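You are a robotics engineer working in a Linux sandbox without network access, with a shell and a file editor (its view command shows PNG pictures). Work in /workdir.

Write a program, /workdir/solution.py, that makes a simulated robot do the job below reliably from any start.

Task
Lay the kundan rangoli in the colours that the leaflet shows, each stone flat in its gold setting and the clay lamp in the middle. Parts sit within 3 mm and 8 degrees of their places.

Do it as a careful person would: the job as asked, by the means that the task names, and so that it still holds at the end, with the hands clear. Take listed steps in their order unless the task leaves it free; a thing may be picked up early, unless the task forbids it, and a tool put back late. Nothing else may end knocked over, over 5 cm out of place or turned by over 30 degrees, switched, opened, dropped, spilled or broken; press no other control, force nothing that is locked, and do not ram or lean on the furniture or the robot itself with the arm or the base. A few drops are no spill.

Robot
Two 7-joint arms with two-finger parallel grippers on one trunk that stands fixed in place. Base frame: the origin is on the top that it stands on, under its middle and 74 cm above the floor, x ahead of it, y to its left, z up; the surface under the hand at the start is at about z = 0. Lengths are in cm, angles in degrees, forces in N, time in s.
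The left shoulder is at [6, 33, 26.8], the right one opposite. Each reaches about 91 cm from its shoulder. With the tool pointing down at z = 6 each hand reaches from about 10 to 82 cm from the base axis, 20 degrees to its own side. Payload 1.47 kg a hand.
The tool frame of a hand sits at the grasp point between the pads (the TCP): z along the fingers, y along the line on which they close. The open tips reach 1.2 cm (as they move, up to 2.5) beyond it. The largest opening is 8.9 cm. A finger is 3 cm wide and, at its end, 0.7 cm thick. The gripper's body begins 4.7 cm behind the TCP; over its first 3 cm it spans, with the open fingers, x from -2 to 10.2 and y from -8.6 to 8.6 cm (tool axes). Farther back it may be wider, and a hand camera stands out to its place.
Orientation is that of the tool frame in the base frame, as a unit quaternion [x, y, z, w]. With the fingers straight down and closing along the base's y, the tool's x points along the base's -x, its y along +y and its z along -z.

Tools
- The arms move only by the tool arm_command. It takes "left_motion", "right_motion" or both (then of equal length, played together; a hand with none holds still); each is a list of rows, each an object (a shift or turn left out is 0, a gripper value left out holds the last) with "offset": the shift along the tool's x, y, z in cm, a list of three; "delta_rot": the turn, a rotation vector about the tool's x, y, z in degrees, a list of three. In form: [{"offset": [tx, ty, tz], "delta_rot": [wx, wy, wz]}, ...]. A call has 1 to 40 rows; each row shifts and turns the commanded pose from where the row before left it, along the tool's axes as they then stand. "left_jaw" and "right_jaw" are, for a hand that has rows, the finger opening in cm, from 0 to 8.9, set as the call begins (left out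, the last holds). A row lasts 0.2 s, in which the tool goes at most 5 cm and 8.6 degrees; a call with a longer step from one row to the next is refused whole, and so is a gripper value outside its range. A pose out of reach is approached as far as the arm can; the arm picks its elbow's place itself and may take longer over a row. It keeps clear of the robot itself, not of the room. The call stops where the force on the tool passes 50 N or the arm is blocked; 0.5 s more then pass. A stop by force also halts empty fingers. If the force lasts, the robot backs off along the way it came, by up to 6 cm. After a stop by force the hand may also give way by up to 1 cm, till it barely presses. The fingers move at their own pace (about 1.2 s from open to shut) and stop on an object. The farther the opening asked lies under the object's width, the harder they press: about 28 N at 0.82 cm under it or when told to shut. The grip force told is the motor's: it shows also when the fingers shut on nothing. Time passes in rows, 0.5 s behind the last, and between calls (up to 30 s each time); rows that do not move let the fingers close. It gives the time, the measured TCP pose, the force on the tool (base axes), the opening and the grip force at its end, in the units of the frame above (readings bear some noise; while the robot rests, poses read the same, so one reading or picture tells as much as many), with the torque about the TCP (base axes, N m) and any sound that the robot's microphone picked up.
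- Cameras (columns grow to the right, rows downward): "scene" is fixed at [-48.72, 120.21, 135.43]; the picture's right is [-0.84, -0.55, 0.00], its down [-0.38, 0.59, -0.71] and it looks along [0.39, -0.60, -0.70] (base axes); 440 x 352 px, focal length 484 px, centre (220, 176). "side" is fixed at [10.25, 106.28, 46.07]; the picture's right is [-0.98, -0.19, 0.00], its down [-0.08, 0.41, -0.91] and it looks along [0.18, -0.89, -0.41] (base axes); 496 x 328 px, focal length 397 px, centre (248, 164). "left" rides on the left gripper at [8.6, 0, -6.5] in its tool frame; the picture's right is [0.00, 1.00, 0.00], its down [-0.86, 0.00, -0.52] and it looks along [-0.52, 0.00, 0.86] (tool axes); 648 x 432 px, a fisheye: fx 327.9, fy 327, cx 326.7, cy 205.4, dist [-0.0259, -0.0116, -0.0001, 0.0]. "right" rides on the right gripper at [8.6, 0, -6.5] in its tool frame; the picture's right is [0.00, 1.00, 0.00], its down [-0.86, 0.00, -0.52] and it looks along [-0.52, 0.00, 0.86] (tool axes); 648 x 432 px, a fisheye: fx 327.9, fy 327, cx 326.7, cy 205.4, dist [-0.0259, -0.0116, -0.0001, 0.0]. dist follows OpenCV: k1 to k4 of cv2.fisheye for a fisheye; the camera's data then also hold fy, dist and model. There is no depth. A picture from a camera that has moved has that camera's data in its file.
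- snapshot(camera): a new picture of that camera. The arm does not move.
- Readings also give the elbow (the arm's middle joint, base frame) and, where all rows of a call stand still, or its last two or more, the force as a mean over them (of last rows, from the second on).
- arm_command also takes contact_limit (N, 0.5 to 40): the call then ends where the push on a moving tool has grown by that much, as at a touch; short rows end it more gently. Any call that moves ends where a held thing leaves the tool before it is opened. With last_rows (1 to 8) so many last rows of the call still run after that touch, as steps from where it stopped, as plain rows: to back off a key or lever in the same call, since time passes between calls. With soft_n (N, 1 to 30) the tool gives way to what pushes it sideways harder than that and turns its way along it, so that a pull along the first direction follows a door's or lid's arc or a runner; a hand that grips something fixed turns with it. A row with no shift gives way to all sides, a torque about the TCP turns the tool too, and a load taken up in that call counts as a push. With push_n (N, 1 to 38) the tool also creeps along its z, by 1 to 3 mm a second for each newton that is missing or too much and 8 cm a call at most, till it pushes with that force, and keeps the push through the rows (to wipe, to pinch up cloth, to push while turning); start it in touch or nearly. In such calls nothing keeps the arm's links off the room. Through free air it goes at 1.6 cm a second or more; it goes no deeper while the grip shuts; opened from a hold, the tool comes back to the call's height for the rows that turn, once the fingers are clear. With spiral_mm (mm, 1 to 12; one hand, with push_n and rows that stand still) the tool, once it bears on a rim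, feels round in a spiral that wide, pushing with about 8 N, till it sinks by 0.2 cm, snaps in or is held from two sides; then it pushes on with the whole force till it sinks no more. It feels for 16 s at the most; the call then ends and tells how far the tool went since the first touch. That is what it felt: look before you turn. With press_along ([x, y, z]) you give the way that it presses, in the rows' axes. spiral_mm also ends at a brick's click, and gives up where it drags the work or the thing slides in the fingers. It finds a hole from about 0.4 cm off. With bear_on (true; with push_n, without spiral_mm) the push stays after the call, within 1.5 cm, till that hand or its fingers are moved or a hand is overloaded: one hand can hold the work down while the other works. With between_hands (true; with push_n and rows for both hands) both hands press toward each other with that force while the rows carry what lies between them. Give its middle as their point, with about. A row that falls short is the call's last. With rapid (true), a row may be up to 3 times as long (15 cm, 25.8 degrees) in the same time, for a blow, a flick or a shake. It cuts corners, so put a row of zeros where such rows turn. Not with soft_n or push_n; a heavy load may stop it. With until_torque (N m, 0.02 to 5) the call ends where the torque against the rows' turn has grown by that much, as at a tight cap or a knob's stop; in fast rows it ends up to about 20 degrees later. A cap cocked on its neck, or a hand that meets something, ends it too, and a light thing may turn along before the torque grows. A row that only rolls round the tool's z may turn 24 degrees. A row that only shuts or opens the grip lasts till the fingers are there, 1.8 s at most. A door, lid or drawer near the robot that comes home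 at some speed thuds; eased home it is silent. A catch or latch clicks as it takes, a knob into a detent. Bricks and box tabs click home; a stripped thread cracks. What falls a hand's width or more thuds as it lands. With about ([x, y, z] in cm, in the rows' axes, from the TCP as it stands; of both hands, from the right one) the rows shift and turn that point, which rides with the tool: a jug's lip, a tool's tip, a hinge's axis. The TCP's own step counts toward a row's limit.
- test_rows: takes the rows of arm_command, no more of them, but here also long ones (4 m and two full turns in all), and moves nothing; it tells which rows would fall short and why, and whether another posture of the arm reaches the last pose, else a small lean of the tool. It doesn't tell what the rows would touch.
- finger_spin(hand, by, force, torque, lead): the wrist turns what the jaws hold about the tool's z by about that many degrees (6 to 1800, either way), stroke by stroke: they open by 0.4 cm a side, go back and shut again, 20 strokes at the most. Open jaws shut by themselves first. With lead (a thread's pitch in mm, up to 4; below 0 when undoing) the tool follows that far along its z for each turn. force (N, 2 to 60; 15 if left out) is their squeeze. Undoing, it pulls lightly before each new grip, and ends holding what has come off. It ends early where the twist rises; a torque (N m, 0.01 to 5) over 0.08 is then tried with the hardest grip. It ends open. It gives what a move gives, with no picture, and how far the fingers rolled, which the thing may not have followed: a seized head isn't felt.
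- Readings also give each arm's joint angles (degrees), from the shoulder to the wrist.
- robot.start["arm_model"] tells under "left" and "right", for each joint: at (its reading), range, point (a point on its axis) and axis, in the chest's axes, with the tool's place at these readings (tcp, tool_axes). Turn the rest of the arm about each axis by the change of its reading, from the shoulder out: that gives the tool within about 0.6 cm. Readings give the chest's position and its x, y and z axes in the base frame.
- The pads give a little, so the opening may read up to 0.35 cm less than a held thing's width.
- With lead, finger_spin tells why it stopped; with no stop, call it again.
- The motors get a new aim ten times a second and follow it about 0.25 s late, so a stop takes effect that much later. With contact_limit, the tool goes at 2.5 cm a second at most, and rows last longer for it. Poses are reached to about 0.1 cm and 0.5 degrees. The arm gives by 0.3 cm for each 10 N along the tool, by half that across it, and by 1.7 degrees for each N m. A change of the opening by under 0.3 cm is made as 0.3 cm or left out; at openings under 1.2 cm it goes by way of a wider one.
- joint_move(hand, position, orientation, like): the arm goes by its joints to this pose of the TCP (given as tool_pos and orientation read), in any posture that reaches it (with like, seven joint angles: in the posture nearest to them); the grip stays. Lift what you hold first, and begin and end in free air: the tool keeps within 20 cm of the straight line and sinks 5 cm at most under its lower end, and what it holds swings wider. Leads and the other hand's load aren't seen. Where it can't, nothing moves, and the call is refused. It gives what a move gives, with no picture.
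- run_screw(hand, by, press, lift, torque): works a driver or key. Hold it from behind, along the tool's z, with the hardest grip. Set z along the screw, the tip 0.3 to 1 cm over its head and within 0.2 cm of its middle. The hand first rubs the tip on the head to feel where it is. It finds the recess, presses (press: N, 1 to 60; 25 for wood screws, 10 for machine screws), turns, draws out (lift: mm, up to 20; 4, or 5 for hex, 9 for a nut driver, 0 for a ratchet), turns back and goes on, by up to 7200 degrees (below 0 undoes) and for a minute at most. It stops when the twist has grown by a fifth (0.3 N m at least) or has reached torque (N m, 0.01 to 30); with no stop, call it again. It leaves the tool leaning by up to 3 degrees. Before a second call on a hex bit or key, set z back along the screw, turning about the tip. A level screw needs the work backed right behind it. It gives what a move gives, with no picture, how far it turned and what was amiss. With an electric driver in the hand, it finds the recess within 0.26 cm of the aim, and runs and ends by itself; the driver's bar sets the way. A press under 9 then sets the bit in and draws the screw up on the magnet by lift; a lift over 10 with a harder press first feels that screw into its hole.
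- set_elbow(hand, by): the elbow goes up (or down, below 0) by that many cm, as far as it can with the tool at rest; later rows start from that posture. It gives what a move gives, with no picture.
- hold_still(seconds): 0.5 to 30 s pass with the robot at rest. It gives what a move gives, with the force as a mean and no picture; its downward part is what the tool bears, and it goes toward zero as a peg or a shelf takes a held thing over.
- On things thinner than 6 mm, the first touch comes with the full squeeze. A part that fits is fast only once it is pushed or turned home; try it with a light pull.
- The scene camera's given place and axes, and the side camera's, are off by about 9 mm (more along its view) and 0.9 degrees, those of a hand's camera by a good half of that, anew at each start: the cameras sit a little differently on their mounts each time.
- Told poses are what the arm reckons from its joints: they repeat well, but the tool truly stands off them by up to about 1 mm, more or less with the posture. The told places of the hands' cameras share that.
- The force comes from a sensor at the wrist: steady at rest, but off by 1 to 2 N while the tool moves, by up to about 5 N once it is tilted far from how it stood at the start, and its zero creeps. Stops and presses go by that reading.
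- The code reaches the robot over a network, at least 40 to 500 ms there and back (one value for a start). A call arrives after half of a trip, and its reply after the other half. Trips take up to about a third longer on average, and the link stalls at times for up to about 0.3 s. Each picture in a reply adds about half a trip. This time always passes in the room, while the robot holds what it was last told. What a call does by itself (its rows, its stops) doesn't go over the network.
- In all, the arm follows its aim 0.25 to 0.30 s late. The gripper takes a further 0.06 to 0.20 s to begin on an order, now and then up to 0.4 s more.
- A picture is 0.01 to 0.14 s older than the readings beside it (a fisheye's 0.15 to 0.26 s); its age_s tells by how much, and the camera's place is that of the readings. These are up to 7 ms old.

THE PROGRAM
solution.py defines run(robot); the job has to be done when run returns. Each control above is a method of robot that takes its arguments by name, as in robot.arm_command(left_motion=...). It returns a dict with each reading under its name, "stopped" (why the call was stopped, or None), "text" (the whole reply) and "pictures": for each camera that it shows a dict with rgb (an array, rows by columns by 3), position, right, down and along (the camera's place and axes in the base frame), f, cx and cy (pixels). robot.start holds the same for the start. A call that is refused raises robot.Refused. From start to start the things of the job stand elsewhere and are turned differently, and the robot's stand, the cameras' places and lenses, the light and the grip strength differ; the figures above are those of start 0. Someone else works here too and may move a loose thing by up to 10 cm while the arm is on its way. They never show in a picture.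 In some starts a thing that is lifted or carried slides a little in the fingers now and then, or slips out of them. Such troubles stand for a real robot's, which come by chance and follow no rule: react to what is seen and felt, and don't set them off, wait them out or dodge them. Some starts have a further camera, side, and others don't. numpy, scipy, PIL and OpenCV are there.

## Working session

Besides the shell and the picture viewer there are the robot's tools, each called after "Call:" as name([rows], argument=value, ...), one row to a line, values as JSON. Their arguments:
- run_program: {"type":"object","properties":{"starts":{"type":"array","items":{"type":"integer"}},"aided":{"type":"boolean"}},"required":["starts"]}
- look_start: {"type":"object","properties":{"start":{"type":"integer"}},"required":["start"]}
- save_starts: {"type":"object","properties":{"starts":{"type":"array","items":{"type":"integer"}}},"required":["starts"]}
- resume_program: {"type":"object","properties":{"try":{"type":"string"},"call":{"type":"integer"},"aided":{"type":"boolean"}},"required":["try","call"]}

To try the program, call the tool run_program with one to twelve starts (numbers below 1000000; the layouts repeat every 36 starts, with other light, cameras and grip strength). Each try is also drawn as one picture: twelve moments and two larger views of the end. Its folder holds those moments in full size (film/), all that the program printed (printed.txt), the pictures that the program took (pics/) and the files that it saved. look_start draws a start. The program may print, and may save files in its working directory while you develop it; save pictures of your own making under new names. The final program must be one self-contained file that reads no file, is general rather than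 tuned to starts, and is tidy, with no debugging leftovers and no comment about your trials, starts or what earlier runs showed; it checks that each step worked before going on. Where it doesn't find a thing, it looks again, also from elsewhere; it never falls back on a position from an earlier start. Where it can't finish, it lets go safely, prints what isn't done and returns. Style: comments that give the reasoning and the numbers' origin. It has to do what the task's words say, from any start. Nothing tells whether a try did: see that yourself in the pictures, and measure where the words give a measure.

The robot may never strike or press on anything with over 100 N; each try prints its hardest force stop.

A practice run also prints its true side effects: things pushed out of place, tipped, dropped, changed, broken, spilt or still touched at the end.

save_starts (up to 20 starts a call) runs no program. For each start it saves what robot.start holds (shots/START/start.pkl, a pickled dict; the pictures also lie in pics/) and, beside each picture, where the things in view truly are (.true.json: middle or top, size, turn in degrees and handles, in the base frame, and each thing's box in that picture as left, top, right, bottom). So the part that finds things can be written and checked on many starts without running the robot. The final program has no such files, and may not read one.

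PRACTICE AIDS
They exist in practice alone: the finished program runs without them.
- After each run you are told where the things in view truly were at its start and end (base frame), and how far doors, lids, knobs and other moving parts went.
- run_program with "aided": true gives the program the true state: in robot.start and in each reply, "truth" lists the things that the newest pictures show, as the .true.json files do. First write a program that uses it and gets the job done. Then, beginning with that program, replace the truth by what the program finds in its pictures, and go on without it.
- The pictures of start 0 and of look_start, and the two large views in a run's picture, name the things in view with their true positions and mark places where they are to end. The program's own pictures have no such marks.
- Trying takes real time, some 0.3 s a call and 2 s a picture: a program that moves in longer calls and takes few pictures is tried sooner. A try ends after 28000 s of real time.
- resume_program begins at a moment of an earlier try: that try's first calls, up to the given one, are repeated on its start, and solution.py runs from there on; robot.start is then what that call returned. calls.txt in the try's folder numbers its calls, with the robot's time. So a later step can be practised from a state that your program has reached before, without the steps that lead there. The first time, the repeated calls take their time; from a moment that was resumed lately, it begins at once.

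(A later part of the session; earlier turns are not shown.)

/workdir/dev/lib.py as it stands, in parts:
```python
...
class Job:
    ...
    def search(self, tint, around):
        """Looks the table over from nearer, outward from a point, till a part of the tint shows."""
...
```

```bash
cd /workdir && f(){ echo "--- $1"; awk -F'[][ ]+' -v a=$2 -v b=$3 '$2>=a && $2<=b' runs/026_start$1/log.txt | grep -v "  plate " | cut -c1-150; }; f 71 358 400 | grep -v "arm_command.*w 2\.[0-9]* F.*STOP"; f 71 468 486; cat > dev/st2.py <<'EOF'
import re,glob,sys,numpy as np
rows=[]
for f in sorted(sum((glob.glob('/workdir/runs/%s_*/log.txt'%r) for r in sys.argv[1:]),[])):
    H=[];T=[];name=''
    def flush(end):
        global H,T
        if H and T: rows.append((f.split('/')[-2],name,n0,H,T,end))
        H=[];T=[]
    for l in open(f):
        if '== handle' in l: flush('?'); name=' '.join(l.split('handle')[1].split()[:2]); n0=l[1:5]
        m=re.search(r'held \d+ d \[(.*?)\] pitch (\S+) score (\S+)',l)
        if m: H.append([float(x) for x in m[1].split()[:2]]+[float(m[2]),float(m[3])])
        m=re.search(r'touch \d+ height (\S+)',l)
        if m: T.append(float(m[1]))
        if 'stands on the rim' in l: flush('RIM')
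        if ' seated ' in l or 'DOUBT' in l: flush('ok')
np.set_printoptions(suppress=True,precision=2,linewidth=170)
ok=[r for r in rows if len(r[4])==1]
A=np.array([r[3][-1]+r[3][0]+r[4] for r in ok]); print(len(rows),len(ok))
for k,nm in enumerate('dx dy pitch score dx0 dy0 pitch0 score0 h'.split()): print(nm,np.percentile(A[:,k],[0,1,5,50,95,99,100]))
for r in rows:
    if len(r[4])>1: print(r[0],r[1],r[2],np.array(r[3][0]),np.array(r[3][-1]),np.array(r[4]),r[5])
EOF
python dev/st2.py 020 023 026
```

```text
--- 71
[ 359  748]   refit 359 [ 38.05 -15.16   1.95] tilt 0.1 yaw -33.0 score 0.97 TRUE d=[ 0.05 -0.06  0.05] yaw -33.0 tilt 0
[ 360  752]     arm_command right at [ 38.35 -15.97   4.1 ] w 3.72 F [-0.1, 0.2, 0.0]   
[ 361  752]   refit 361 [ 38.04 -15.16   1.96] tilt 0.0 yaw -33.0 score 0.96 TRUE d=[ 0.04 -0.06  0.06] yaw -33.0 tilt 0
[ 362  757]     arm_command right at [ 38.36 -16.    10.52] w 2.52 F [-0.1, -0.1, -0.3]   
[ 364  759]   held 364 d [-0.05  0.03  0.  ] pitch 0.6 score 0.62 TRUE d=[ 0.04 -0.08  0.06] yaw 0.0 tilt 0
[ 365  763]     arm_command right at [24.42  6.57  5.91] w 2.52 F [-0.1, -0.2, -0.2]   
[ 366  763]   held 366 d [-0.02  0.01 -0.  ] pitch -0.4 score 0.58 TRUE d=[ 0.04 -0.08  0.03] yaw 0.0 tilt 0
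[ 368  766]   touch 368 height 0.55 xy [-0.09 -0.07] turn [ 0.23 -0.07 -0.01]
[ 370  769]   touch 370 height 0.20 xy [-0.06  0.03] turn [-0.46 -0.05  0.01]
[ 372  772]   touch 372 height 0.46 xy [ 0.06 -0.  ] turn [ 0.25 -0.1  -0.  ]
[ 374  775]   touch 374 height 0.17 xy [-0.02  0.05] turn [ 0.24 -0.09  0.01]
[ 376  778]   touch 376 height 0.50 xy [-0.04 -0.05] turn [-0.09  0.27 -0.  ]
[ 378  781]   touch 378 height 0.22 xy [-0.03  0.06] turn [-0.34 -0.12 -0.04]
[ 380  782]   touch 380 height 0.41 xy [0.01 0.06] turn [-0.33 -0.12 -0.06]
[ 382  785]   touch 382 height 0.52 xy [-0.12  0.08] turn [ 0.32 -0.08 -0.04]
[ 384  787]   touch 384 height 0.53 xy [-0.12  0.07] turn [ 0.32 -0.08 -0.04]
[ 384  787]   !! SETBACK the blue diamond stands on the rim (fit 0.58)
[ 384  787]   put aside
[ 387  792]   set down [ 38.01 -15.13   1.91] tilt 0.2 yaw -56.9 tool [ 38.01 -16.     4.02] tilt 0
[ 388  795]     arm_command right at [ 37.97 -15.98   6.39] w 1.59 F [0.0, 0.2, 0.1] STOP:in row 7 (right hand): the held thing left the tool; the com
[ 388  795]   !! SETBACK the blue diamond is not in the fingers (fit 0.58)
[ 391  800]   new part blue diamond [ 37.27 -16.67   1.9 ] 26
[ 393  802] == handle blue diamond [ 37.37 -16.7    1.9 ] setbacks 0 seen 2 True
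[ 397  809]   lying blue [395, 397] [ 37.29 -16.68   1.94] tilt 0.1 yaw -35.7 face 0 score 0.94 props 0 cpu 0.4 TRUE d=[-0.01  0.02  0.04] yaw -35.0 t
[ 397  809]   grasp right straight tool [ 37.29 -16.68   4.  ] tilt 0 open 3.6 cost 13 q [ 36. -10.  -8. 151.  -2.  39. -82.] cpu 0.2
[ 399  812]   refit 399 [ 37.28 -16.66   1.97] tilt 0.1 yaw -35.5 score 0.94 TRUE d=[-0.02  0.04  0.07] yaw -35.0 tilt 0
[ 400  816]     arm_command right at [ 37.33 -16.65   3.99] w 3.6 F [0.1, -0.2, 0.1]   
--- 71
[ 468  952]   seated 468 pink octagon 90 off [-0.01 -0.03 -0.  ] turn 2.3 score 0.71 TRUE d=[0.06 0.03 0.06] yaw -135.0 tilt 0
[ 468  952] == handle yellow octagon [12.2  -1.44  1.  ] setbacks 0 seen 14 True
[ 472  960]   lying yellow [470, 472] [12.28 -1.6   1.  ] tilt 0.0 yaw 70.6 face 0 score 0.84 props 0 cpu 0.3 TRUE d=[ 0.08 -0.    0.  ] yaw -108.0 ti
[ 472  960]   grasp left straight tool [12.09 -1.61  3.42] tilt 16 open 3.6 cost 36 q [101.  -8. -31. 147.  16.  45.  62.] cpu 0.7
[ 474  965]   refit 474 [12.31 -1.61  1.01] tilt 0.0 yaw 70.6 score 0.85 TRUE d=[ 0.11 -0.01  0.01] yaw -108.0 tilt 0
[ 475  970]     arm_command left at [12.05 -1.64  3.49] w 3.69 F [0.1, 0.0, -0.3]   
[ 476  970]   refit 476 [12.3  -1.61  1.01] tilt 0.0 yaw 71.2 score 0.73 TRUE d=[ 0.1  -0.01  0.01] yaw -108.0 tilt 0
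[ 477  975]     arm_command left at [13.35 -1.52 10.88] w 1.59 F [0.4, 0.1, -0.4] STOP:in row 14 (left hand): the held thing left the tool; the comma 
[ 477  975]   !! SETBACK the yellow octagon is not in the fingers (fit 0.73)
[ 479  976]   new part yellow octagon [16.6   3.85  1.  ] 26
[ 481  978] == handle yellow octagon [16.62  3.81  1.  ] setbacks 0 seen 2 True
[ 485  984]   lying yellow [483, 485] [16.72  3.75  1.  ] tilt 0.0 yaw -77.7 face 0 score 0.80 props 0 cpu 0.3 TRUE d=[ 0.02 -0.05  0.  ] yaw -122.0 t
[ 485  984]   grasp left straight tool [16.72  3.75  3.06] tilt 0 open 3.6 cost 17 q [ 76. -18.  -6. 159.  -3.  39.  62.] cpu 0.4
501 346
dx [-0.06 -0.05 -0.03  0.02  0.07  0.09  0.19]
dy [-0.04 -0.02 -0.01  0.02  0.04  0.05  0.05]
pitch [-3.4  -2.3  -1.6  -0.1   1.6   2.46  3.2 ]
score [0.41 0.46 0.53 0.67 0.79 0.96 0.97]
dx0 [-0.1  -0.08 -0.06 -0.01  0.04  0.09  0.18]
dy0 [-0.04 -0.02  0.    0.02  0.04  0.05  0.05]
pitch0 [-1.6  -1.5  -1.    0.3   1.9   2.97  3.4 ]
score0 [0.46 0.55 0.6  0.71 0.84 0.96 0.97]
h [-0.14 -0.12 -0.09 -0.03  0.04  0.09  0.11]
020_start11 clay lamp   60 [-0.03  0.01 -0.4   0.67] [ 0.02 -0.   -1.4   0.68] [ 0.29 -0.01] ok
020_start11 blue diamond  207 [-0.01  0.03  0.9   0.7 ] [0.02 0.03 0.1  0.72] [ 0.26  0.38 -0.02] ok
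020_start11 orange diamond  278 [-0.03  0.    2.    0.69] [0.01 0.   0.9  0.56] [ 0.27 -0.05] ok
020_start11 pink octagon  449 [-0.01  0.03  0.1   0.79] [0.02 0.03 0.3  0.71] [ 0.24  0.23 -0.05] ok
020_start13 red drop   94 [-0.02  0.02  0.4   0.78] [ 0.03  0.02 -0.3   0.84] [0.26 0.03] ok
020_start13 green drop  183 [-0.01  0.02  0.4   0.81] [-0.    0.03 -0.2   0.67] [ 0.21 -0.1 ] ok
020_start13 orange diamond  202 [ 0.1   0.02 -0.1   0.69] [ 0.12  0.01 -1.    0.71] [ 0.29 -0.02] ok
020_start13 blue diamond  238 [0.03 0.02 0.8  0.81] [0.02 0.02 1.1  0.8 ] [0.3  0.39 0.04] ok
020_start13 pink octagon  375 [ 0.02  0.02 -0.5   0.79] [0.04 0.02 1.7  0.76] [ 0.24 -0.04] ok
020_start13 pink octagon  394 [-0.1  -0.01 -1.2   0.38] [-0.1  -0.01 -1.5   0.42] [0.27 0.28 0.28 0.25 0.24 0.27 0.27 0.24 0.27] RIM
020_start16 red drop  132 [ 0.06  0.03 -0.9   0.84] [ 0.08  0.02 -1.1   0.8 ] [ 0.23 -0.07] ok
020_start16 blue diamond  288 [ 0.04  0.02 -0.3   0.75] [0.04 0.02 0.4  0.74] [ 0.25  0.29 -0.04] ok
020_start16 yellow octagon  309 [ 0.01  0.02 -0.7   0.89] [-0.01  0.02  0.9   0.84] [ 0.17 -0.03] ok
020_start16 pink octagon  377 [-0.07  0.01 -1.7   0.7 ] [-0.07  0.01 -1.6   0.62] [ 0.18 -0.11] ok
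020_start16 yellow octagon  413 [-0.02  0.03 -0.4   0.74] [ 0.01  0.03 -0.7   0.76] [ 0.27  0.33  0.21  0.27  0.25 -0.04] ok
020_start16 pink octagon  454 [ 0.    0.03 -0.2   0.72] [0.02 0.03 0.4  0.67] [ 0.24  0.35 -0.03] ok
020_start21 clay lamp   60 [-0.05 -0.   -0.    0.7 ] [-0.01 -0.01 -0.8   0.66] [0.31 0.33 0.35 0.01] ok
020_start21 red drop  113 [ 0.04  0.   -0.    0.66] [ 0.04 -0.01 -0.7   0.71] [ 0.24 -0.01] ok
020_start21 green drop  151 [-0.    0.01  0.1   0.76] [ 0.03  0.01 -0.9   0.75] [ 0.24 -0.08] ok
020_start21 blue diamond  217 [-0.01  0.03 -0.3   0.74] [0.   0.04 0.1  0.6 ] [0.28 0.16 0.26 0.02] ok
020_start21 orange diamond  240 [-0.07  0.01  0.    0.71] [-0.11 -0.01  0.9   0.64] [ 0.21 -0.05] ok
020_start21 orange diamond  304 [0.04 0.02 0.6  0.53] [-0.02  0.02 -0.1   0.58] [0.26 0.52 0.01] ok
020_start21 blue diamond  329 [0.03 0.02 0.7  0.88] [0.03 0.02 0.9  0.84] [ 0.28 -0.03] ok
020_start21 pink octagon  397 [-0.02  0.04 -0.7   0.66] [ 0.01  0.05 -1.2   0.64] [ 0.27 -0.06] ok
020_start21 yellow octagon  416 [-0.02  0.   -0.4   0.67] [0.   0.01 1.   0.64] [ 0.26 -0.03] ok
020_start21 yellow octagon  453 [-0.02 -0.01  0.3   0.65] [-0.01 -0.02 -0.3   0.67] [0.23 0.05] ok
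020_start31 red drop   91 [-0.01  0.02  3.    0.71] [ 0.02  0.01 -0.4   0.65] [ 0.3   0.29 -0.01] ok
020_start31 red drop  143 [-0.06  0.03  0.2   0.79] [-0.02  0.03  2.1   0.7 ] [ 0.24 -0.05] ok
020_start31 green drop  162 [0.07 0.03 1.2  0.54] [0.12 0.01 3.2  0.62] [0.23 0.22 0.19 0.23 0.38 0.26 0.27 0.54 0.35] RIM
020_start31 yellow octagon  350 [ 0.1  -0.    0.4   0.63] [0.1  0.01 0.7  0.63] [0.45 0.48 0.13 0.51 0.46 0.49 0.13 0.61 0.42] RIM
020_start31 yellow octagon  423 [-0.02  0.03 -0.9   0.75] [-0.02  0.02 -1.    0.72] [ 0.22 -0.08] ok
020_start34 green drop  226 [-0.03  0.02  0.5   0.67] [0.01 0.03 1.5  0.66] [ 0.26  0.18 -0.02] ok
020_start34 orange diamond  372 [0.03 0.02 0.3  0.44] [-0.06  0.02 -0.5   0.53] [ 0.31  0.33 -0.01] ok
020_start34 yellow octagon  445 [0.02 0.01 0.1  0.67] [ 0.04  0.01 -0.1   0.63] [ 0.12 -0.09] ok
020_start34 pink octagon  481 [ 0.05 -0.   -0.6   0.71] [0.07 0.01 0.3  0.7 ] [ 0.26  0.28 -0.03] ok
020_start34 pink octagon  569 [ 0.03 -0.03 -0.2   0.55] [ 0.02 -0.01 -0.7   0.48] [ 0.42  0.38 -0.01] ok
020_start6 blue diamond  260 [0.22 0.03 1.   0.56] [0.21 0.03 1.3  0.57] [0.53 0.51 0.23 0.56 0.57 0.55 0.23 0.57 0.21] RIM
020_start6 orange diamond  301 [ 0.12 -0.01  2.    0.54] [ 0.19 -0.    2.    0.52] [0.24 0.48 0.23 0.56 0.58 0.5  0.35 0.61 0.24] RIM
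020_start6 blue diamond  353 [0.12 0.   2.9  0.59] [0.15 0.02 2.6  0.69] [0.19 0.57 0.57 0.52 0.51 0.42 0.51 0.58 0.2 ] RIM
020_start6 pink octagon  488 [-0.11  0.01 -0.9   0.86] [-0.12  0.   -0.9   0.77] [ 0.18 -0.17] ok
020_start6 pink octagon  544 [-0.02  0.03 -0.4   0.73] [-0.02  0.03 -1.4   0.71] [ 0.16  0.16  0.31  0.25  0.17  0.41  0.2  -0.1 ] ok
020_start6 yellow octagon  578 [-0.01  0.02  0.8   0.8 ] [-0.    0.02  0.6   0.73] [0.27 0.06] ok
020_start8 red drop   61 [0.01 0.01 0.8  0.66] [0.03 0.02 0.9  0.7 ] [ 0.15 -0.1 ] ok
020_start8 red drop  118 [ 0.13  0.03 -0.7   0.52] [-0.    0.    1.4   0.52] [0.33 0.52 0.19 0.37 0.51 0.22 0.29 0.56 0.17] RIM
020_start8 orange diamond  296 [0.   0.01 1.5  0.68] [ 0.24 -0.01 -0.8   0.64] [0.27 0.47 0.56 0.25 0.55 0.56 0.28 0.44 0.26] RIM
020_start8 pink octagon  418 [0.06 0.01 1.6  0.77] [0.06 0.01 0.5  0.7 ] [ 0.26 -0.03] ok
020_start8 yellow octagon  437 [-0.01  0.02 -0.8   0.76] [ 0.01  0.02 -1.6   0.67] [ 0.2  -0.08] ok
020_start8 yellow octagon  506 [0.   0.02 1.5  0.74] [0.01 0.02 1.5  0.7 ] [ 0.23 -0.06] ok
020_start8 pink octagon  526 [-0.04 -0.03  1.1   0.59] [-0.04 -0.02  1.3   0.59] [0.2  0.22 0.27 0.3  0.18 0.36 0.35 0.36 0.34] RIM
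023_start37 red drop   95 [0.01 0.01 1.5  0.72] [ 0.06  0.01 -0.1   0.75] [ 0.14 -0.08] ok
023_start37 green drop  164 [-0.05  0.01  0.1   0.75] [-0.    0.01 -0.9   0.8 ] [ 0.14 -0.1 ] ok
023_start37 green drop  199 [-0.03  0.01 -0.    0.8 ] [0.02 0.01 0.1  0.76] [ 0.24  0.28  0.3  -0.04] ok
023_start37 green drop  222 [-0.04  0.02 -1.8   0.74] [ 0.    0.02 -0.9   0.7 ] [ 0.14 -0.12] ok
023_start37 pink octagon  429 [-0.01  0.01 -0.3   0.77] [ 0.02 -0.01 -0.5   0.76] [0.31 0.38 0.32 0.33 0.36 0.01] ok
023_start38 clay lamp   72 [-0.05  0.03 -1.    0.75] [-0.01  0.04 -2.2   0.7 ] [ 0.25 -0.05] ok
023_start38 green drop  139 [ 0.01  0.02 -1.4   0.74] [ 0.05  0.01 -0.6   0.71] [ 0.15  0.17  0.17 -0.13] ok
023_start38 red drop  196 [ 0.08  0.   -0.8   0.57] [0.09 0.01 1.2  0.62] [0.25 0.39 0.36 0.43 0.37 0.27 0.24 0.5  0.23] RIM
023_start38 blue diamond  302 [0.21 0.06 2.9  0.64] [0.22 0.08 2.4  0.71] [0.6  0.58 0.2  0.51 0.51 0.5  0.52 0.5  0.49] RIM
023_start38 yellow octagon  454 [-0.04  0.01  0.2   0.78] [-0.02  0.02 -0.2   0.75] [0.25 0.04] ok
023_start38 pink octagon  473 [0.02 0.03 2.3  0.76] [ 0.    0.03 -0.1   0.81] [ 0.19  0.2   0.19  0.24 -0.07] ok
023_start46 red drop   62 [-0.01  0.03 -0.5   0.7 ] [ 0.01  0.03 -0.8   0.73] [ 0.19 -0.07] ok
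023_start46 red drop   81 [-0.01  0.02 -0.4   0.74] [-0.01  0.02 -0.7   0.67] [ 0.17  0.22  0.26  0.26  0.15 -0.03] ok
023_start46 green drop  160 [-0.02  0.01  0.7   0.69] [0.02 0.01 1.2  0.64] [ 0.18  0.21  0.27  0.23 -0.07] ok
023_start46 blue diamond  202 [0.12 0.   3.   0.67] [0.16 0.   2.3  0.79] [0.16 0.45 0.17 0.55 0.46 0.49 0.15 0.52 0.42] RIM
023_start46 yellow octagon  403 [0.02 0.03 0.2  0.67] [0.04 0.01 0.1  0.62] [ 0.21 -0.03] ok
023_start50 red drop   81 [-0.01  0.01 -0.7   0.84] [0.04 0.   0.4  0.52] [0.32 0.23 0.31 0.27 0.28 0.33 0.35 0.23 0.47] RIM
023_start50 red drop  134 [ 0.08 -0.   -0.5   0.43] [ 0.07 -0.03 -1.7   0.44] [0.37 0.38 0.33 0.47 0.36 0.48 0.34 0.43 0.47] RIM
023_start50 green drop  172 [0.16 0.   1.4  0.65] [0.17 0.01 0.   0.72] [0.13 0.51 0.1 ] ok
023_start50 green drop  193 [-0.01  0.01 -1.4   0.83] [ 0.02  0.02 -1.2   0.78] [ 0.17  0.14  0.2  -0.09] ok
023_start50 red drop  233 [ 0.01 -0.01 -0.1   0.73] [ 0.01 -0.   -0.4   0.7 ] [ 0.3   0.25 -0.04] ok
023_start50 blue diamond  290 [0.07 0.02 0.8  0.79] [0.1  0.02 0.9  0.77] [0.35 0.48 0.07] ok
023_start50 pink octagon  460 [ 0.01  0.02 -0.6   0.68] [ 0.04  0.03 -1.    0.7 ] [ 0.26  0.22  0.28 -0.07] ok
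023_start51 green drop  148 [-0.05  0.02 -0.3   0.72] [0.02 0.   1.4  0.65] [ 0.24 -0.06] ok
023_start51 yellow octagon  356 [-0.03  0.02  0.7   0.59] [ 0.02  0.02 -0.5   0.71] [ 0.23  0.36 -0.04] ok
023_start51 yellow octagon  395 [ 0.03  0.01 -0.5   0.61] [0.08 0.01 0.8  0.63] [ 0.15 -0.08] ok
023_start53 clay lamp   44 [-0.    0.01  0.4   0.73] [ 0.01  0.03 -0.3   0.7 ] [0.35 0.23 0.03] ok
023_start53 green drop  106 [-0.01  0.02 -0.6   0.84] [ 0.03  0.02 -0.3   0.73] [ 0.28 -0.07] ok
023_start53 red drop  125 [ 0.11  0.   -0.2   0.55] [ 0.04 -0.    3.7   0.39] [0.46 0.38 0.38 0.54 0.35 0.43 0.36 0.56 0.36] RIM
023_start53 red drop  180 [ 0.01  0.02 -0.5   0.63] [ 0.04  0.02 -0.1   0.64] [ 0.16 -0.1 ] ok
023_start53 blue diamond  411 [0.01 0.02 0.2  0.84] [0.02 0.01 0.8  0.78] [0.19 0.05] ok
023_start53 orange diamond  430 [0.15 0.   0.5  0.59] [0.16 0.   2.3  0.49] [0.14 0.16 0.16 0.42 0.15 0.14 0.16 0.49 0.41] RIM
023_start53 pink octagon  550 [ 0.01  0.   -0.    0.55] [ 0.03 -0.    0.5   0.61] [0.28 0.45 0.31 0.4  0.31 0.34 0.01] ok
023_start53 yellow octagon  596 [-0.04  0.   -0.5   0.71] [-0.01  0.01 -0.6   0.68] [ 0.23  0.25 -0.06] ok
023_start55 red drop   66 [0.01 0.03 1.7  0.78] [0.02 0.02 1.7  0.72] [ 0.17 -0.09] ok
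023_start55 green drop  137 [-0.03  0.04 -0.4   0.6 ] [-0.09  0.01  1.3   0.64] [ 0.26 -0.06] ok
023_start55 red drop  158 [0.02 0.01 0.6  0.85] [0.01 0.01 0.9  0.74] [ 0.29 -0.04] ok
023_start55 orange diamond  195 [-0.04  0.01  0.4   0.76] [-0.   -0.01 -0.1   0.66] [ 0.36  0.3   0.3   0.32  0.43 -0.  ] ok
023_start55 blue diamond  222 [-0.02  0.03  0.6   0.89] [-0.01  0.03  0.7   0.81] [ 0.29  0.35  0.25  0.16  0.25 -0.04] ok
023_start55 orange diamond  264 [-0.04  0.    1.2   0.73] [ 0.02  0.   -2.    0.58] [0.3  0.29 0.01] ok
023_start56 red drop   96 [0.03 0.03 1.4  0.59] [0.06 0.03 0.7  0.61] [ 0.24  0.28 -0.04] ok
023_start56 green drop  117 [-0.01  0.   -0.4   0.72] [-0.01  0.01 -1.    0.66] [ 0.21 -0.09] ok
023_start56 red drop  137 [0.02 0.01 0.4  0.87] [0.06 0.01 1.6  0.58] [0.27 0.3  0.37 0.42 0.29 0.43 0.37 0.31 0.47] RIM
023_start56 green drop  173 [ 0.05 -0.01 -1.3   0.48] [ 0.04 -0.04 -1.7   0.4 ] [0.39 0.38 0.37 0.39 0.44 0.34 0.44 0.4  0.51] RIM
023_start56 green drop  209 [ 0.07  0.01 -2.3   0.42] [ 0.08 -0.01 -1.9   0.4 ] [0.43 0.43 0.4  0.42 0.41 0.42 0.39 0.4  0.48] RIM
023_start56 green drop  262 [-0.06  0.    0.3   0.8 ] [-0.02  0.01  0.9   0.64] [ 0.23 -0.05] ok
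023_start56 orange diamond  318 [-0.01  0.01  2.4   0.68] [0.02 0.01 1.5  0.48] [ 0.33  0.35  0.32  0.27  0.26  0.28 -0.  ] ok
023_start56 blue diamond  402 [-0.    0.02  0.1   0.82] [0.17 0.07 2.4  0.69] [0.5  0.51 0.53 0.2  0.55 0.21 0.21 0.57 0.57] RIM
023_start56 blue diamond  439 [-0.    0.01  0.4   0.7 ] [ 0.02  0.01 -0.7   0.72] [ 0.26  0.23  0.26 -0.04] ok
023_start56 yellow octagon  479 [-0.03  0.01  0.8   0.78] [-0.02  0.03 -0.7   0.76] [ 0.27 -0.06] ok
026_start37 red drop  121 [-0.03 -0.01 -1.6   0.71] [-0.   -0.02  1.3   0.55] [ 0.2   0.15  0.14  0.19 -0.12] ok
026_start37 green drop  258 [-0.03  0.01  0.    0.72] [ 0.    0.01 -0.5   0.74] [0.25 0.3  0.  ] ok
026_start37 green drop  279 [0.   0.03 0.9  0.68] [0.02 0.02 1.1  0.6 ] [ 0.12 -0.14] ok
026_start37 blue diamond  298 [0.02 0.   0.7  0.76] [ 0.03  0.01 -0.    0.7 ] [0.27 0.35 0.  ] ok
026_start37 orange diamond  336 [0.   0.01 3.   0.63] [0.03 0.03 1.7  0.47] [ 0.29  0.33  0.3   0.39  0.34 -0.  ] ok
026_start37 yellow octagon  466 [-0.05  0.01 -0.4   0.76] [-0.01 -0.   -1.3   0.63] [0.19 0.17 0.05] ok
026_start53 clay lamp   44 [0.05 0.01 0.1  0.98] [0.05 0.01 0.1  0.98] [0.31 0.04] ok
026_start53 green drop  100 [-0.01  0.01 -0.2   0.85] [0.01 0.02 0.4  0.77] [ 0.2 -0.1] ok
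026_start53 blue diamond  185 [-0.01  0.02 -0.4   0.78] [ 0.01  0.02 -0.5   0.72] [ 0.22 -0.02] ok
026_start53 orange diamond  204 [-0.03  0.03 -0.9   0.71] [0.21 0.03 1.   0.63] [0.5  0.5  0.5  0.22 0.53 0.54 0.54 0.56 0.57] RIM
026_start53 blue diamond  241 [-0.    0.03  0.9   0.64] [0.03 0.04 0.1  0.63] [ 0.28 -0.01] ok
026_start53 orange diamond  297 [ 0.02 -0.01  0.4   0.66] [ 0.07 -0.    0.7   0.54] [0.21 0.56 0.11] ok
026_start53 yellow octagon  336 [-0.02  0.01  0.4   0.73] [-0.    0.02 -0.    0.67] [ 0.23 -0.07] ok
026_start53 pink octagon  368 [0.02 0.   0.3  0.71] [ 0.04  0.   -0.1   0.68] [ 0.24  0.26 -0.03] ok
026_start53 yellow octagon  442 [0.05 0.   0.7  0.56] [ 0.09 -0.01  0.6   0.58] [0.42 0.57 0.58 0.54 0.54 0.55 0.35 0.6  0.15] RIM
026_start56 clay lamp   59 [0.04 0.03 0.2  0.97] [0.04 0.03 0.1  0.97] [0.3  0.01] ok
026_start56 red drop   79 [-0.    0.04  1.6   0.64] [-0.    0.05 -0.7   0.65] [ 0.22 -0.04] ok
026_start56 green drop  172 [-0.04  0.   -0.1   0.83] [ 0.01 -0.01  0.2   0.67] [ 0.2  -0.03] ok
026_start56 orange diamond  210 [-0.04  0.02  0.9   0.66] [ 0.03  0.04 -1.2   0.51] [ 0.26  0.4  -0.02] ok
026_start56 blue diamond  267 [-0.01  0.05  0.5   0.8 ] [-0.01  0.05  0.4   0.75] [ 0.21  0.31 -0.  ] ok
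026_start56 yellow octagon  371 [-0.01  0.05 -0.    0.72] [0.01 0.05 0.1  0.56] [ 0.19  0.26  0.19 -0.06] ok
026_start56 pink octagon  427 [ 0.    0.03 -0.6   0.63] [0.03 0.05 0.2  0.69] [ 0.25  0.28  0.25  0.25 -0.03] ok
026_start58 green drop   92 [-0.02  0.02  0.8   0.7 ] [ 0.    0.04 -0.4   0.57] [ 0.24 -0.08] ok
026_start58 red drop  161 [0.   0.01 1.   0.63] [ 0.03  0.02 -0.2   0.64] [ 0.26 -0.01] ok
026_start58 orange diamond  285 [-0.02  0.01  0.8   0.75] [ 0.08  0.02 -2.9   0.56] [ 0.28  0.32  0.31  0.29 -0.02] ok
026_start58 blue diamond  310 [-0.01  0.03  1.3   0.71] [ 0.06  0.02 -0.3   0.68] [0.26 0.37 0.3  0.3  0.31 0.01] ok
026_start58 pink octagon  405 [0.02 0.01 0.6  0.62] [ 0.04  0.01 -0.1   0.58] [0.34 0.46 0.03] ok
026_start61 green drop  103 [-0.01  0.02  0.5   0.8 ] [0.04 0.02 0.   0.74] [ 0.22  0.3   0.32  0.25 -0.04] ok
026_start61 green drop  128 [-0.01  0.02  0.8   0.71] [ 0.02  0.01 -0.8   0.7 ] [ 0.2   0.21 -0.05] ok
026_start61 green drop  149 [0.08 0.   3.2  0.52] [ 0.03 -0.   -0.7   0.38] [0.24 0.17 0.27 0.47 0.2  0.51 0.35 0.49 0.37] RIM
026_start61 red drop  185 [0.02 0.   0.6  0.71] [ 0.04  0.01 -0.3   0.57] [0.26 0.4  0.24 0.46 0.43 0.31 0.44 0.51 0.25] RIM
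026_start61 red drop  222 [-0.02 -0.    0.1   0.63] [ 0.02  0.01 -0.9   0.64] [0.42 0.53 0.31 0.55 0.46 0.39 0.4  0.55 0.23] RIM
026_start61 red drop  275 [ 0.13  0.01 -3.1   0.69] [ 0.07 -0.01 -2.4   0.44] [0.16 0.17 0.46 0.16 0.26 0.12] ok
026_start61 yellow octagon  426 [0.02 0.03 0.5  0.71] [0.02 0.03 0.1  0.67] [ 0.22 -0.07] ok
026_start61 yellow octagon  498 [ 0.08 -0.06 -0.1   0.36] [ 0.25 -0.02 -0.2   0.37] [0.57 0.61 0.65 0.64 0.66 0.58 0.26 0.48 0.45] RIM
026_start61 yellow octagon  551 [-0.04  0.02 -0.3   0.69] [ 0.01  0.01 -0.    0.58] [ 0.17 -0.05] ok
026_start62 green drop  117 [ 0.02  0.02 -0.7   0.77] [ 0.05  0.01 -1.1   0.71] [ 0.21 -0.08] ok
026_start62 orange diamond  250 [-0.02  0.03  0.2   0.7 ] [-0.    0.03 -2.4   0.44] [0.33 0.01] ok
026_start66 clay lamp   48 [-0.1   0.02 -0.5   0.9 ] [-0.1   0.02 -0.5   0.91] [ 0.13 -0.14] ok
026_start66 red drop   84 [-0.02 -0.    1.6   0.55] [ 0.02 -0.01 -0.2   0.63] [ 0.18  0.16  0.29 -0.09] ok
026_start66 green drop  107 [ 0.04  0.01 -0.2   0.63] [ 0.06 -0.   -0.4   0.63] [ 0.26  0.21 -0.05] ok
026_start66 green drop  161 [-0.05  0.01 -0.1   0.74] [-0.01  0.01 -1.    0.74] [ 0.13  0.18  0.34  0.17  0.12  0.34  0.2  -0.13] ok
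026_start66 blue diamond  228 [ 0.05 -0.    0.9   0.76] [0.05 0.   1.3  0.78] [0.4  0.45 0.04] ok
026_start66 orange diamond  285 [ 0.17 -0.02  1.    0.59] [ 0.2  -0.01  0.7   0.61] [0.21 0.44 0.21 0.54 0.55 0.62 0.5  0.57 0.52] RIM
026_start66 pink octagon  415 [0.03 0.02 1.1  0.67] [0.07 0.05 0.4  0.68] [0.27 0.34 0.02] ok
026_start68 red drop  149 [ 0.04  0.01 -1.    0.64] [ 0.08  0.02 -0.8   0.6 ] [ 0.23 -0.07] ok
026_start68 green drop  168 [ 0.01  0.   -0.4   0.72] [ 0.06  0.01 -1.7   0.69] [ 0.15 -0.11] ok
026_start68 orange diamond  256 [0.01 0.03 1.   0.76] [ 0.06  0.04 -0.4   0.6 ] [ 0.24  0.2  -0.03] ok
026_start68 pink octagon  360 [ 0.04  0.   -1.6   0.66] [ 0.06  0.01 -1.2   0.64] [ 0.26 -0.06] ok
026_start68 pink octagon  379 [ 0.03 -0.01 -0.7   0.54] [ 0.03 -0.   -0.7   0.59] [ 0.28  0.39 -0.01] ok
026_start68 yellow octagon  400 [-0.05 -0.01  0.2   0.73] [ 0.   -0.02 -1.5   0.59] [ 0.27  0.27  0.13  0.28 -0.04] ok
026_start71 orange diamond  242 [0.12 0.01 3.3  0.69] [0.11 0.01 3.9  0.62] [0.14 0.17 0.15 0.27 0.16 0.26 0.13 0.48 0.28] RIM
026_start71 orange diamond  312 [-0.01  0.04  1.3   0.82] [0.01 0.02 0.2  0.67] [0.35 0.46 0.03] ok
026_start71 blue diamond  334 [0.02 0.02 1.5  0.85] [0.02 0.02 0.2  0.86] [ 0.28 -0.03] ok
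026_start71 blue diamond  353 [-0.05  0.03  0.6   0.62] [-0.02  0.01 -0.4   0.58] [0.55 0.2  0.46 0.17 0.5  0.22 0.41 0.52 0.53] RIM
026_start71 yellow octagon  429 [-0.    0.03 -0.2   0.73] [ 0.04  0.03 -0.6   0.67] [ 0.23  0.25 -0.03] ok
```

```bash
cd /workdir && grep -h "seated\|DOUBT" runs/02[036]_*/log.txt | grep -o "tilt [0-9]*$" | sort | uniq -c; grep "seated\|DOUBT" runs/02[036]_*/log.txt | grep "tilt [1-9][0-9]*$" | cut -c6-170 | head; echo; grep -n "RIM_HEIGHT\|MAT_TOP =\|PLATE_TOP =" src/p2_room.py src/p5_plate.py | head
```

```text
    946 tilt 0

src/p2_room.py:109:MAT_TOP = 0.9
src/p2_room.py:111:RIM_HEIGHT = 0.3  # of the gold settings
src/p2_room.py:141:    def to_ground(self, P, rims=RIM_HEIGHT):
```

```bash
cd /workdir && cat src/p5_plate.py
```

```text
# ---------------------------------------------------------------------------------------------
# The plate. Its two rings of red dots are the measuring marks: they calibrate the cameras, and
# they show where a setting is in the very picture that shows the part over it.
# ---------------------------------------------------------------------------------------------
DOTS = np.pad(np.vstack([regular(72, 13.96), regular(24, 3.118)]), ((0, 0), (0, 1)))
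# The leaflet's steps: shape, radius of its middle on the plate, and the directions of its settings.
STEPS = ((LAMP, 0.0, [0]), (DROP, 6.95, range(30, 360, 60)),
         (DIAMOND, 10.72, range(0, 360, 60)), (OCTAGON, 12.32, range(30, 360, 60)))


def red_dots(view, plate, half):
    """Centres of small red spots within half (cm) of the plate's middle, in its frame."""
    scale = 12 if half < 20 else 8  # px per cm of the view from above
    steps = np.arange(-half, half, 1 / scale)
    grid = np.stack(np.meshgrid(steps, steps, [0.0]), -1)[:, :, 0]
    pixels = view.project(carry(plate, grid))
    r, g, b = np.moveaxis(np.log(cv2.GaussianBlur(view.sample(pixels), (0, 0), 0.8) + 6), -1, 0)
    disc = cv2.getStructuringElement(cv2.MORPH_ELLIPSE, (scale + 1, scale + 1))
    red = cv2.morphologyEx(r - g, cv2.MORPH_TOPHAT, disc)
    peak = cv2.dilate(red, np.ones((scale // 2 + 1,) * 2))
    weight = np.maximum(red - 0.5 * peak, 0) * (peak > 0.14)
    count, labels, boxes, _ = cv2.connectedComponentsWithStats((weight > 0).astype(np.uint8))

    def mean(values):
        return np.bincount(labels.ravel(), (weight * values).ravel()) / (np.bincount(labels.ravel(), weight.ravel()) + 1e-9)
    small = (boxes[:, 2:4].max(1) < 0.8 * scale) & (boxes[:, 4] > 3)
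    keep = small & (mean(g - b) < 0.6 * mean(r - g) + 0.1) & (mean(view.holds(pixels, 8)) > 0.999) & (mean(r) > 3.7)
    return np.stack([mean(grid[..., 0]), mean(grid[..., 1]), np.zeros(count)], 1)[keep]


def most_voted(points, cell):
    """The place (x, y) where the most points lie, and how densely."""
    edges = [np.arange(low - 2 * cell, high + 3 * cell, cell) for low, high in zip(points.min(0), points.max(0))]
    votes = cv2.GaussianBlur(np.histogram2d(points[:, 0], points[:, 1], edges[:2])[0], (0, 0), 1.2)
    i, j = np.unravel_index(votes.argmax(), votes.shape)
    return np.array([edges[0][i], edges[1][j]]) + cell / 2, votes.max()


def find_plate(view):
    """The plate's rough pose from a view that shows most of it, else None."""
    ahead = frame(p=view.on_level(view.centre, PLATE_TOP))
    spots = carry(ahead, red_dots(view, ahead, 36))[:, :2]
    if len(spots) < 30:
        return None
    # An uncalibrated camera may be 2 cm off along its view, which scales the ring of dots.
    (middle, _), radius = max(((most_voted((spots[:, None] + regular(240, r)).reshape(-1, 2), 0.2), r)
                               for r in np.arange(12.8, 15.3, 0.15)), key=lambda entry: entry[0][1])
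    spokes = (spots - middle) @ [1, 1j]
    spokes = spokes[np.abs(np.abs(spokes) - radius) < 0.4]
    if len(spokes) < 30:
        return None
    # The painted petals point at the diamonds' settings. The dots, 5 degrees apart, refine that.
    ring = np.array([np.pad(regular(120, r), ((0, 0), (0, 1))) for r in (5.0, 5.5, 6.0)])
    saturation = hue_and_saturation(view.sample(view.project(ring + [*middle, PLATE_TOP])))[1].mean(0)
    petals = np.angle(saturation @ np.exp(6j * np.radians(3 * np.arange(120))), deg=True) / 6
    fine = np.angle((np.exp(72j * np.angle(spokes))).sum(), deg=True) / 72
    return frame(turn("z", petals + wrap(fine - petals, 5)), view.eye + ([*middle, PLATE_TOP] - view.eye) * 13.96 / radius)


def matched_dots(view, plate, search):
    """The plate's dots that a view shows and their pixels; the plate may be off by search (cm)."""
    spots = red_dots(view, plate, PLATE_RADIUS + search)
    shifts = (spots[:, None] - DOTS).reshape(-1, 3)
    shifts = shifts[np.linalg.norm(shifts, axis=1) < search]
    if len(shifts) == 0:
        return DOTS[:0], np.zeros((0, 2))
    distances = np.linalg.norm(spots[:, None, :2] - most_voted(shifts, 0.08)[0] - DOTS[:, :2], axis=-1)
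    near = distances.min(0) < 0.35
    return DOTS[near], view.project(carry(plate, spots[distances.argmin(0)[near]]))


DOT_NOISE = 0.25  # px


def plate_in_view(view, plate, search=0.6):
    """The plate's pose as this one view has it, or None if too few dots fit."""
    dots, pixels = matched_dots(view, plate, search)
    if len(dots) < 10:
        return None

    def pose(x):
        return view.pose @ twist(x) @ inverse(view.pose) @ plate

    def residuals(x):
        return (view.project(carry(pose(x), dots)) - pixels).ravel() / DOT_NOISE, x / ([search / 3] * 3 + [0.15] * 3)
    x = solve(residuals, solve(residuals, np.zeros(6), 2), 4, soft=2)
    return pose(x) if (np.abs(residuals(x)[0]).reshape(-1, 2).max(1) < 4).sum() >= 10 else None


def calibrate(views, plate):
    """Fits the views' lens and the plate's pose to the dots; returns that pose, or None.

    plate is its pose in the first view. The views have to differ much in their turn: that tells
    the mount's errors from the plate's."""
    lens = views[0].lens
    lens_spread = np.array([0.7] * 3 + [0.6] * 3 + [0.01, 3, 3, 0.01])
    arm_spread = np.tile([0.05] * 3 + [0.08] * 3, len(views))
    x = np.zeros(14 + 6 * len(views))

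    def arrange(x):
        for view, nudge in zip(views, x[14:].reshape(-1, 6)):
            view.correct(x[4:14], twist(nudge))
        return shifted(plate @ frame(turn("z", x[3])), x[:3])

    def residuals(x):
        pose = arrange(x)
        misses = [view.project(carry(pose, dots)) - pixels for view, (dots, pixels) in zip(views, matches)]
        return np.vstack(misses).ravel() / DOT_NOISE, np.concatenate(
            [[(pose[2, 3] - PLATE_TOP) / 0.02], x[4:14] / lens_spread, x[14:] / arm_spread])
    for used, search, soft in ((views[:1], 0.6, None), (views, 2.5, 12), (views, 2.5, 4), (views, 0.6, 2)):
        x[14:] = 0
        pose = arrange(x)
        matches = [matched_dots(view, pose, search) for view in used]
        x = solve(residuals, x, 4, soft)
    misses = np.abs(residuals(x)[0])
    if len(misses) < 300 or np.median(misses) > 2:
        return None
    lens.fix, x[14:] = x[4:14], 0
    return arrange(x)


def mat_colour(view, plate):
    """The colour of the mat beside the plate, scaled to a mean of 1."""
    P = plate[:3, 3] * [1, 1, 0] + [[(x, y, MAT_TOP) for x in range(-12, 13)] for y in (-24, -21, -18, 18, 21, 24)]
    pixels = view.project(P)
    colours = (view.sample(pixels) * view.lens.grey)[view.holds(pixels)]
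    colours = colours[colours.mean(1) > np.median(colours.mean(1)) / 2]
    return np.median(colours / colours.mean(1, keepdims=True), 0)


def wood_edge(views, axis, expected, span, z, wood_side):
    """Where the wooden top is cut off along an axis, within 8 cm of where that is expected.
    wood_side is 1 if the wood lies beyond the edge, else -1. Returns None if no edge shows."""
    offsets = np.arange(-9, 9, 0.1)
    across, along = np.meshgrid(expected + offsets, np.linspace(*span, 30))
    P = np.stack([across, along, np.full_like(across, z)] if axis == 0 else [along, across, np.full_like(across, z)], -1)
    evidence = np.zeros(len(offsets))
    for view in views:
        pixels = view.project(P)
        colours = view.sample(pixels) + 6
        warmth = np.clip(np.log(colours[..., 0] / colours[..., 2]), -0.05, 0.2)
        step = cv2.filter2D(warmth, -1, wood_side * np.sign(np.arange(-8, 9.0))[None] / 8)
        good = view.holds(pixels) & (colours.mean(-1) > 40) & (np.linalg.norm(P - view.eye, axis=-1) < 70)
        evidence += (step * cv2.erode(good.astype(np.uint8), np.ones((1, 17)))).sum(0)
    return expected + offsets[evidence.argmax()] if evidence.max() > 0.6 else None


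def measure_room(views, room):
    """Moves the mat's edges and the walls to where the views show them."""
    x0, x1, y0, y1 = room.mat
    for k, (expected, span) in enumerate(zip(room.mat, [(y0, y1)] * 2 + [(x0, x1)] * 2)):
        # Only from over the mat is its edge seen without its side.
        over = [view for view in views if (view.eye[k // 2] - expected) * (-1) ** k > 0]
        edge = wood_edge(over, k // 2, expected, span, MAT_TOP, -(-1) ** k)
        room.mat[k] = expected if edge is None else edge
    right = wood_edge(views, 1, room.right_wall, (x0, room.front_wall), 0, 1)
    front = wood_edge(views, 0, room.front_wall, (room.right_wall, y0 - 8), 0, -1)  # clear of the leaflet
    room.right_wall = room.right_wall if right is None else right
    room.front_wall = room.front_wall if front is None else front


# The leaflet's picture FROM ABOVE: its middle (to the right, up the sheet) and its radius.
PLAN_AT, PLAN_RADIUS = (12.5, 7.07), 5.15


def on_leaflet(foot, xy):
    """Where points of the plate (x away from the robot, y to its left) are in that picture."""
    right, up = PLAN_AT[0] - xy[..., 1], PLAN_AT[1] + xy[..., 0]
    return np.stack([foot[..., 0] + up * np.cos(LEAFLET_SLOPE), foot[..., 1] - right,
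                     up * np.sin(LEAFLET_SLOPE) + 0 * foot[..., 0]], -1)


def read_leaflet(view, foot):
    """The leaflet's true foot, and {(shape, direction): tint} for the stones; None if unclear."""
    def brightness(feet, radius):
        return np.log(view.sample(view.project(on_leaflet(feet[:, None], regular(40, radius)))).mean(-1) + 6)
    # The picture is a dark disc on white paper.
    for reach, cell in ((6.0, 0.25), (0.3, 0.05)):
        feet = foot + np.mgrid[-reach:reach:cell, -reach:reach:cell].reshape(2, -1).T
        contrast = brightness(feet, PLAN_RADIUS + 0.15) - brightness(feet, PLAN_RADIUS - 0.15)
        foot = feet[np.clip(contrast, -0.4, 0.4).mean(1).argmax()]
    tints = {}
    for shape, radius, directions in STEPS[1:]:
        for direction in directions:
            spot = (radius * turn("z", direction)[:2, 0] + regular(8, 0.5)) * PLAN_RADIUS / PLATE_RADIUS
            colours = view.sample(view.project(on_leaflet(foot, spot[None])))
            hue, saturation = hue_and_saturation(np.median(colours, 1, keepdims=True))
            offs = {tint: abs(wrap(hue.item() - np.mean(TINTS[tint][:2])))
                    for tint in SHAPE_OF if SHAPE_OF[tint] is shape}
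            tint = min(offs, key=offs.get)
            if offs[tint] > 35 or saturation.item() < 0.15:
                return None
            tints[shape, direction] = tint
    return foot, tints
```

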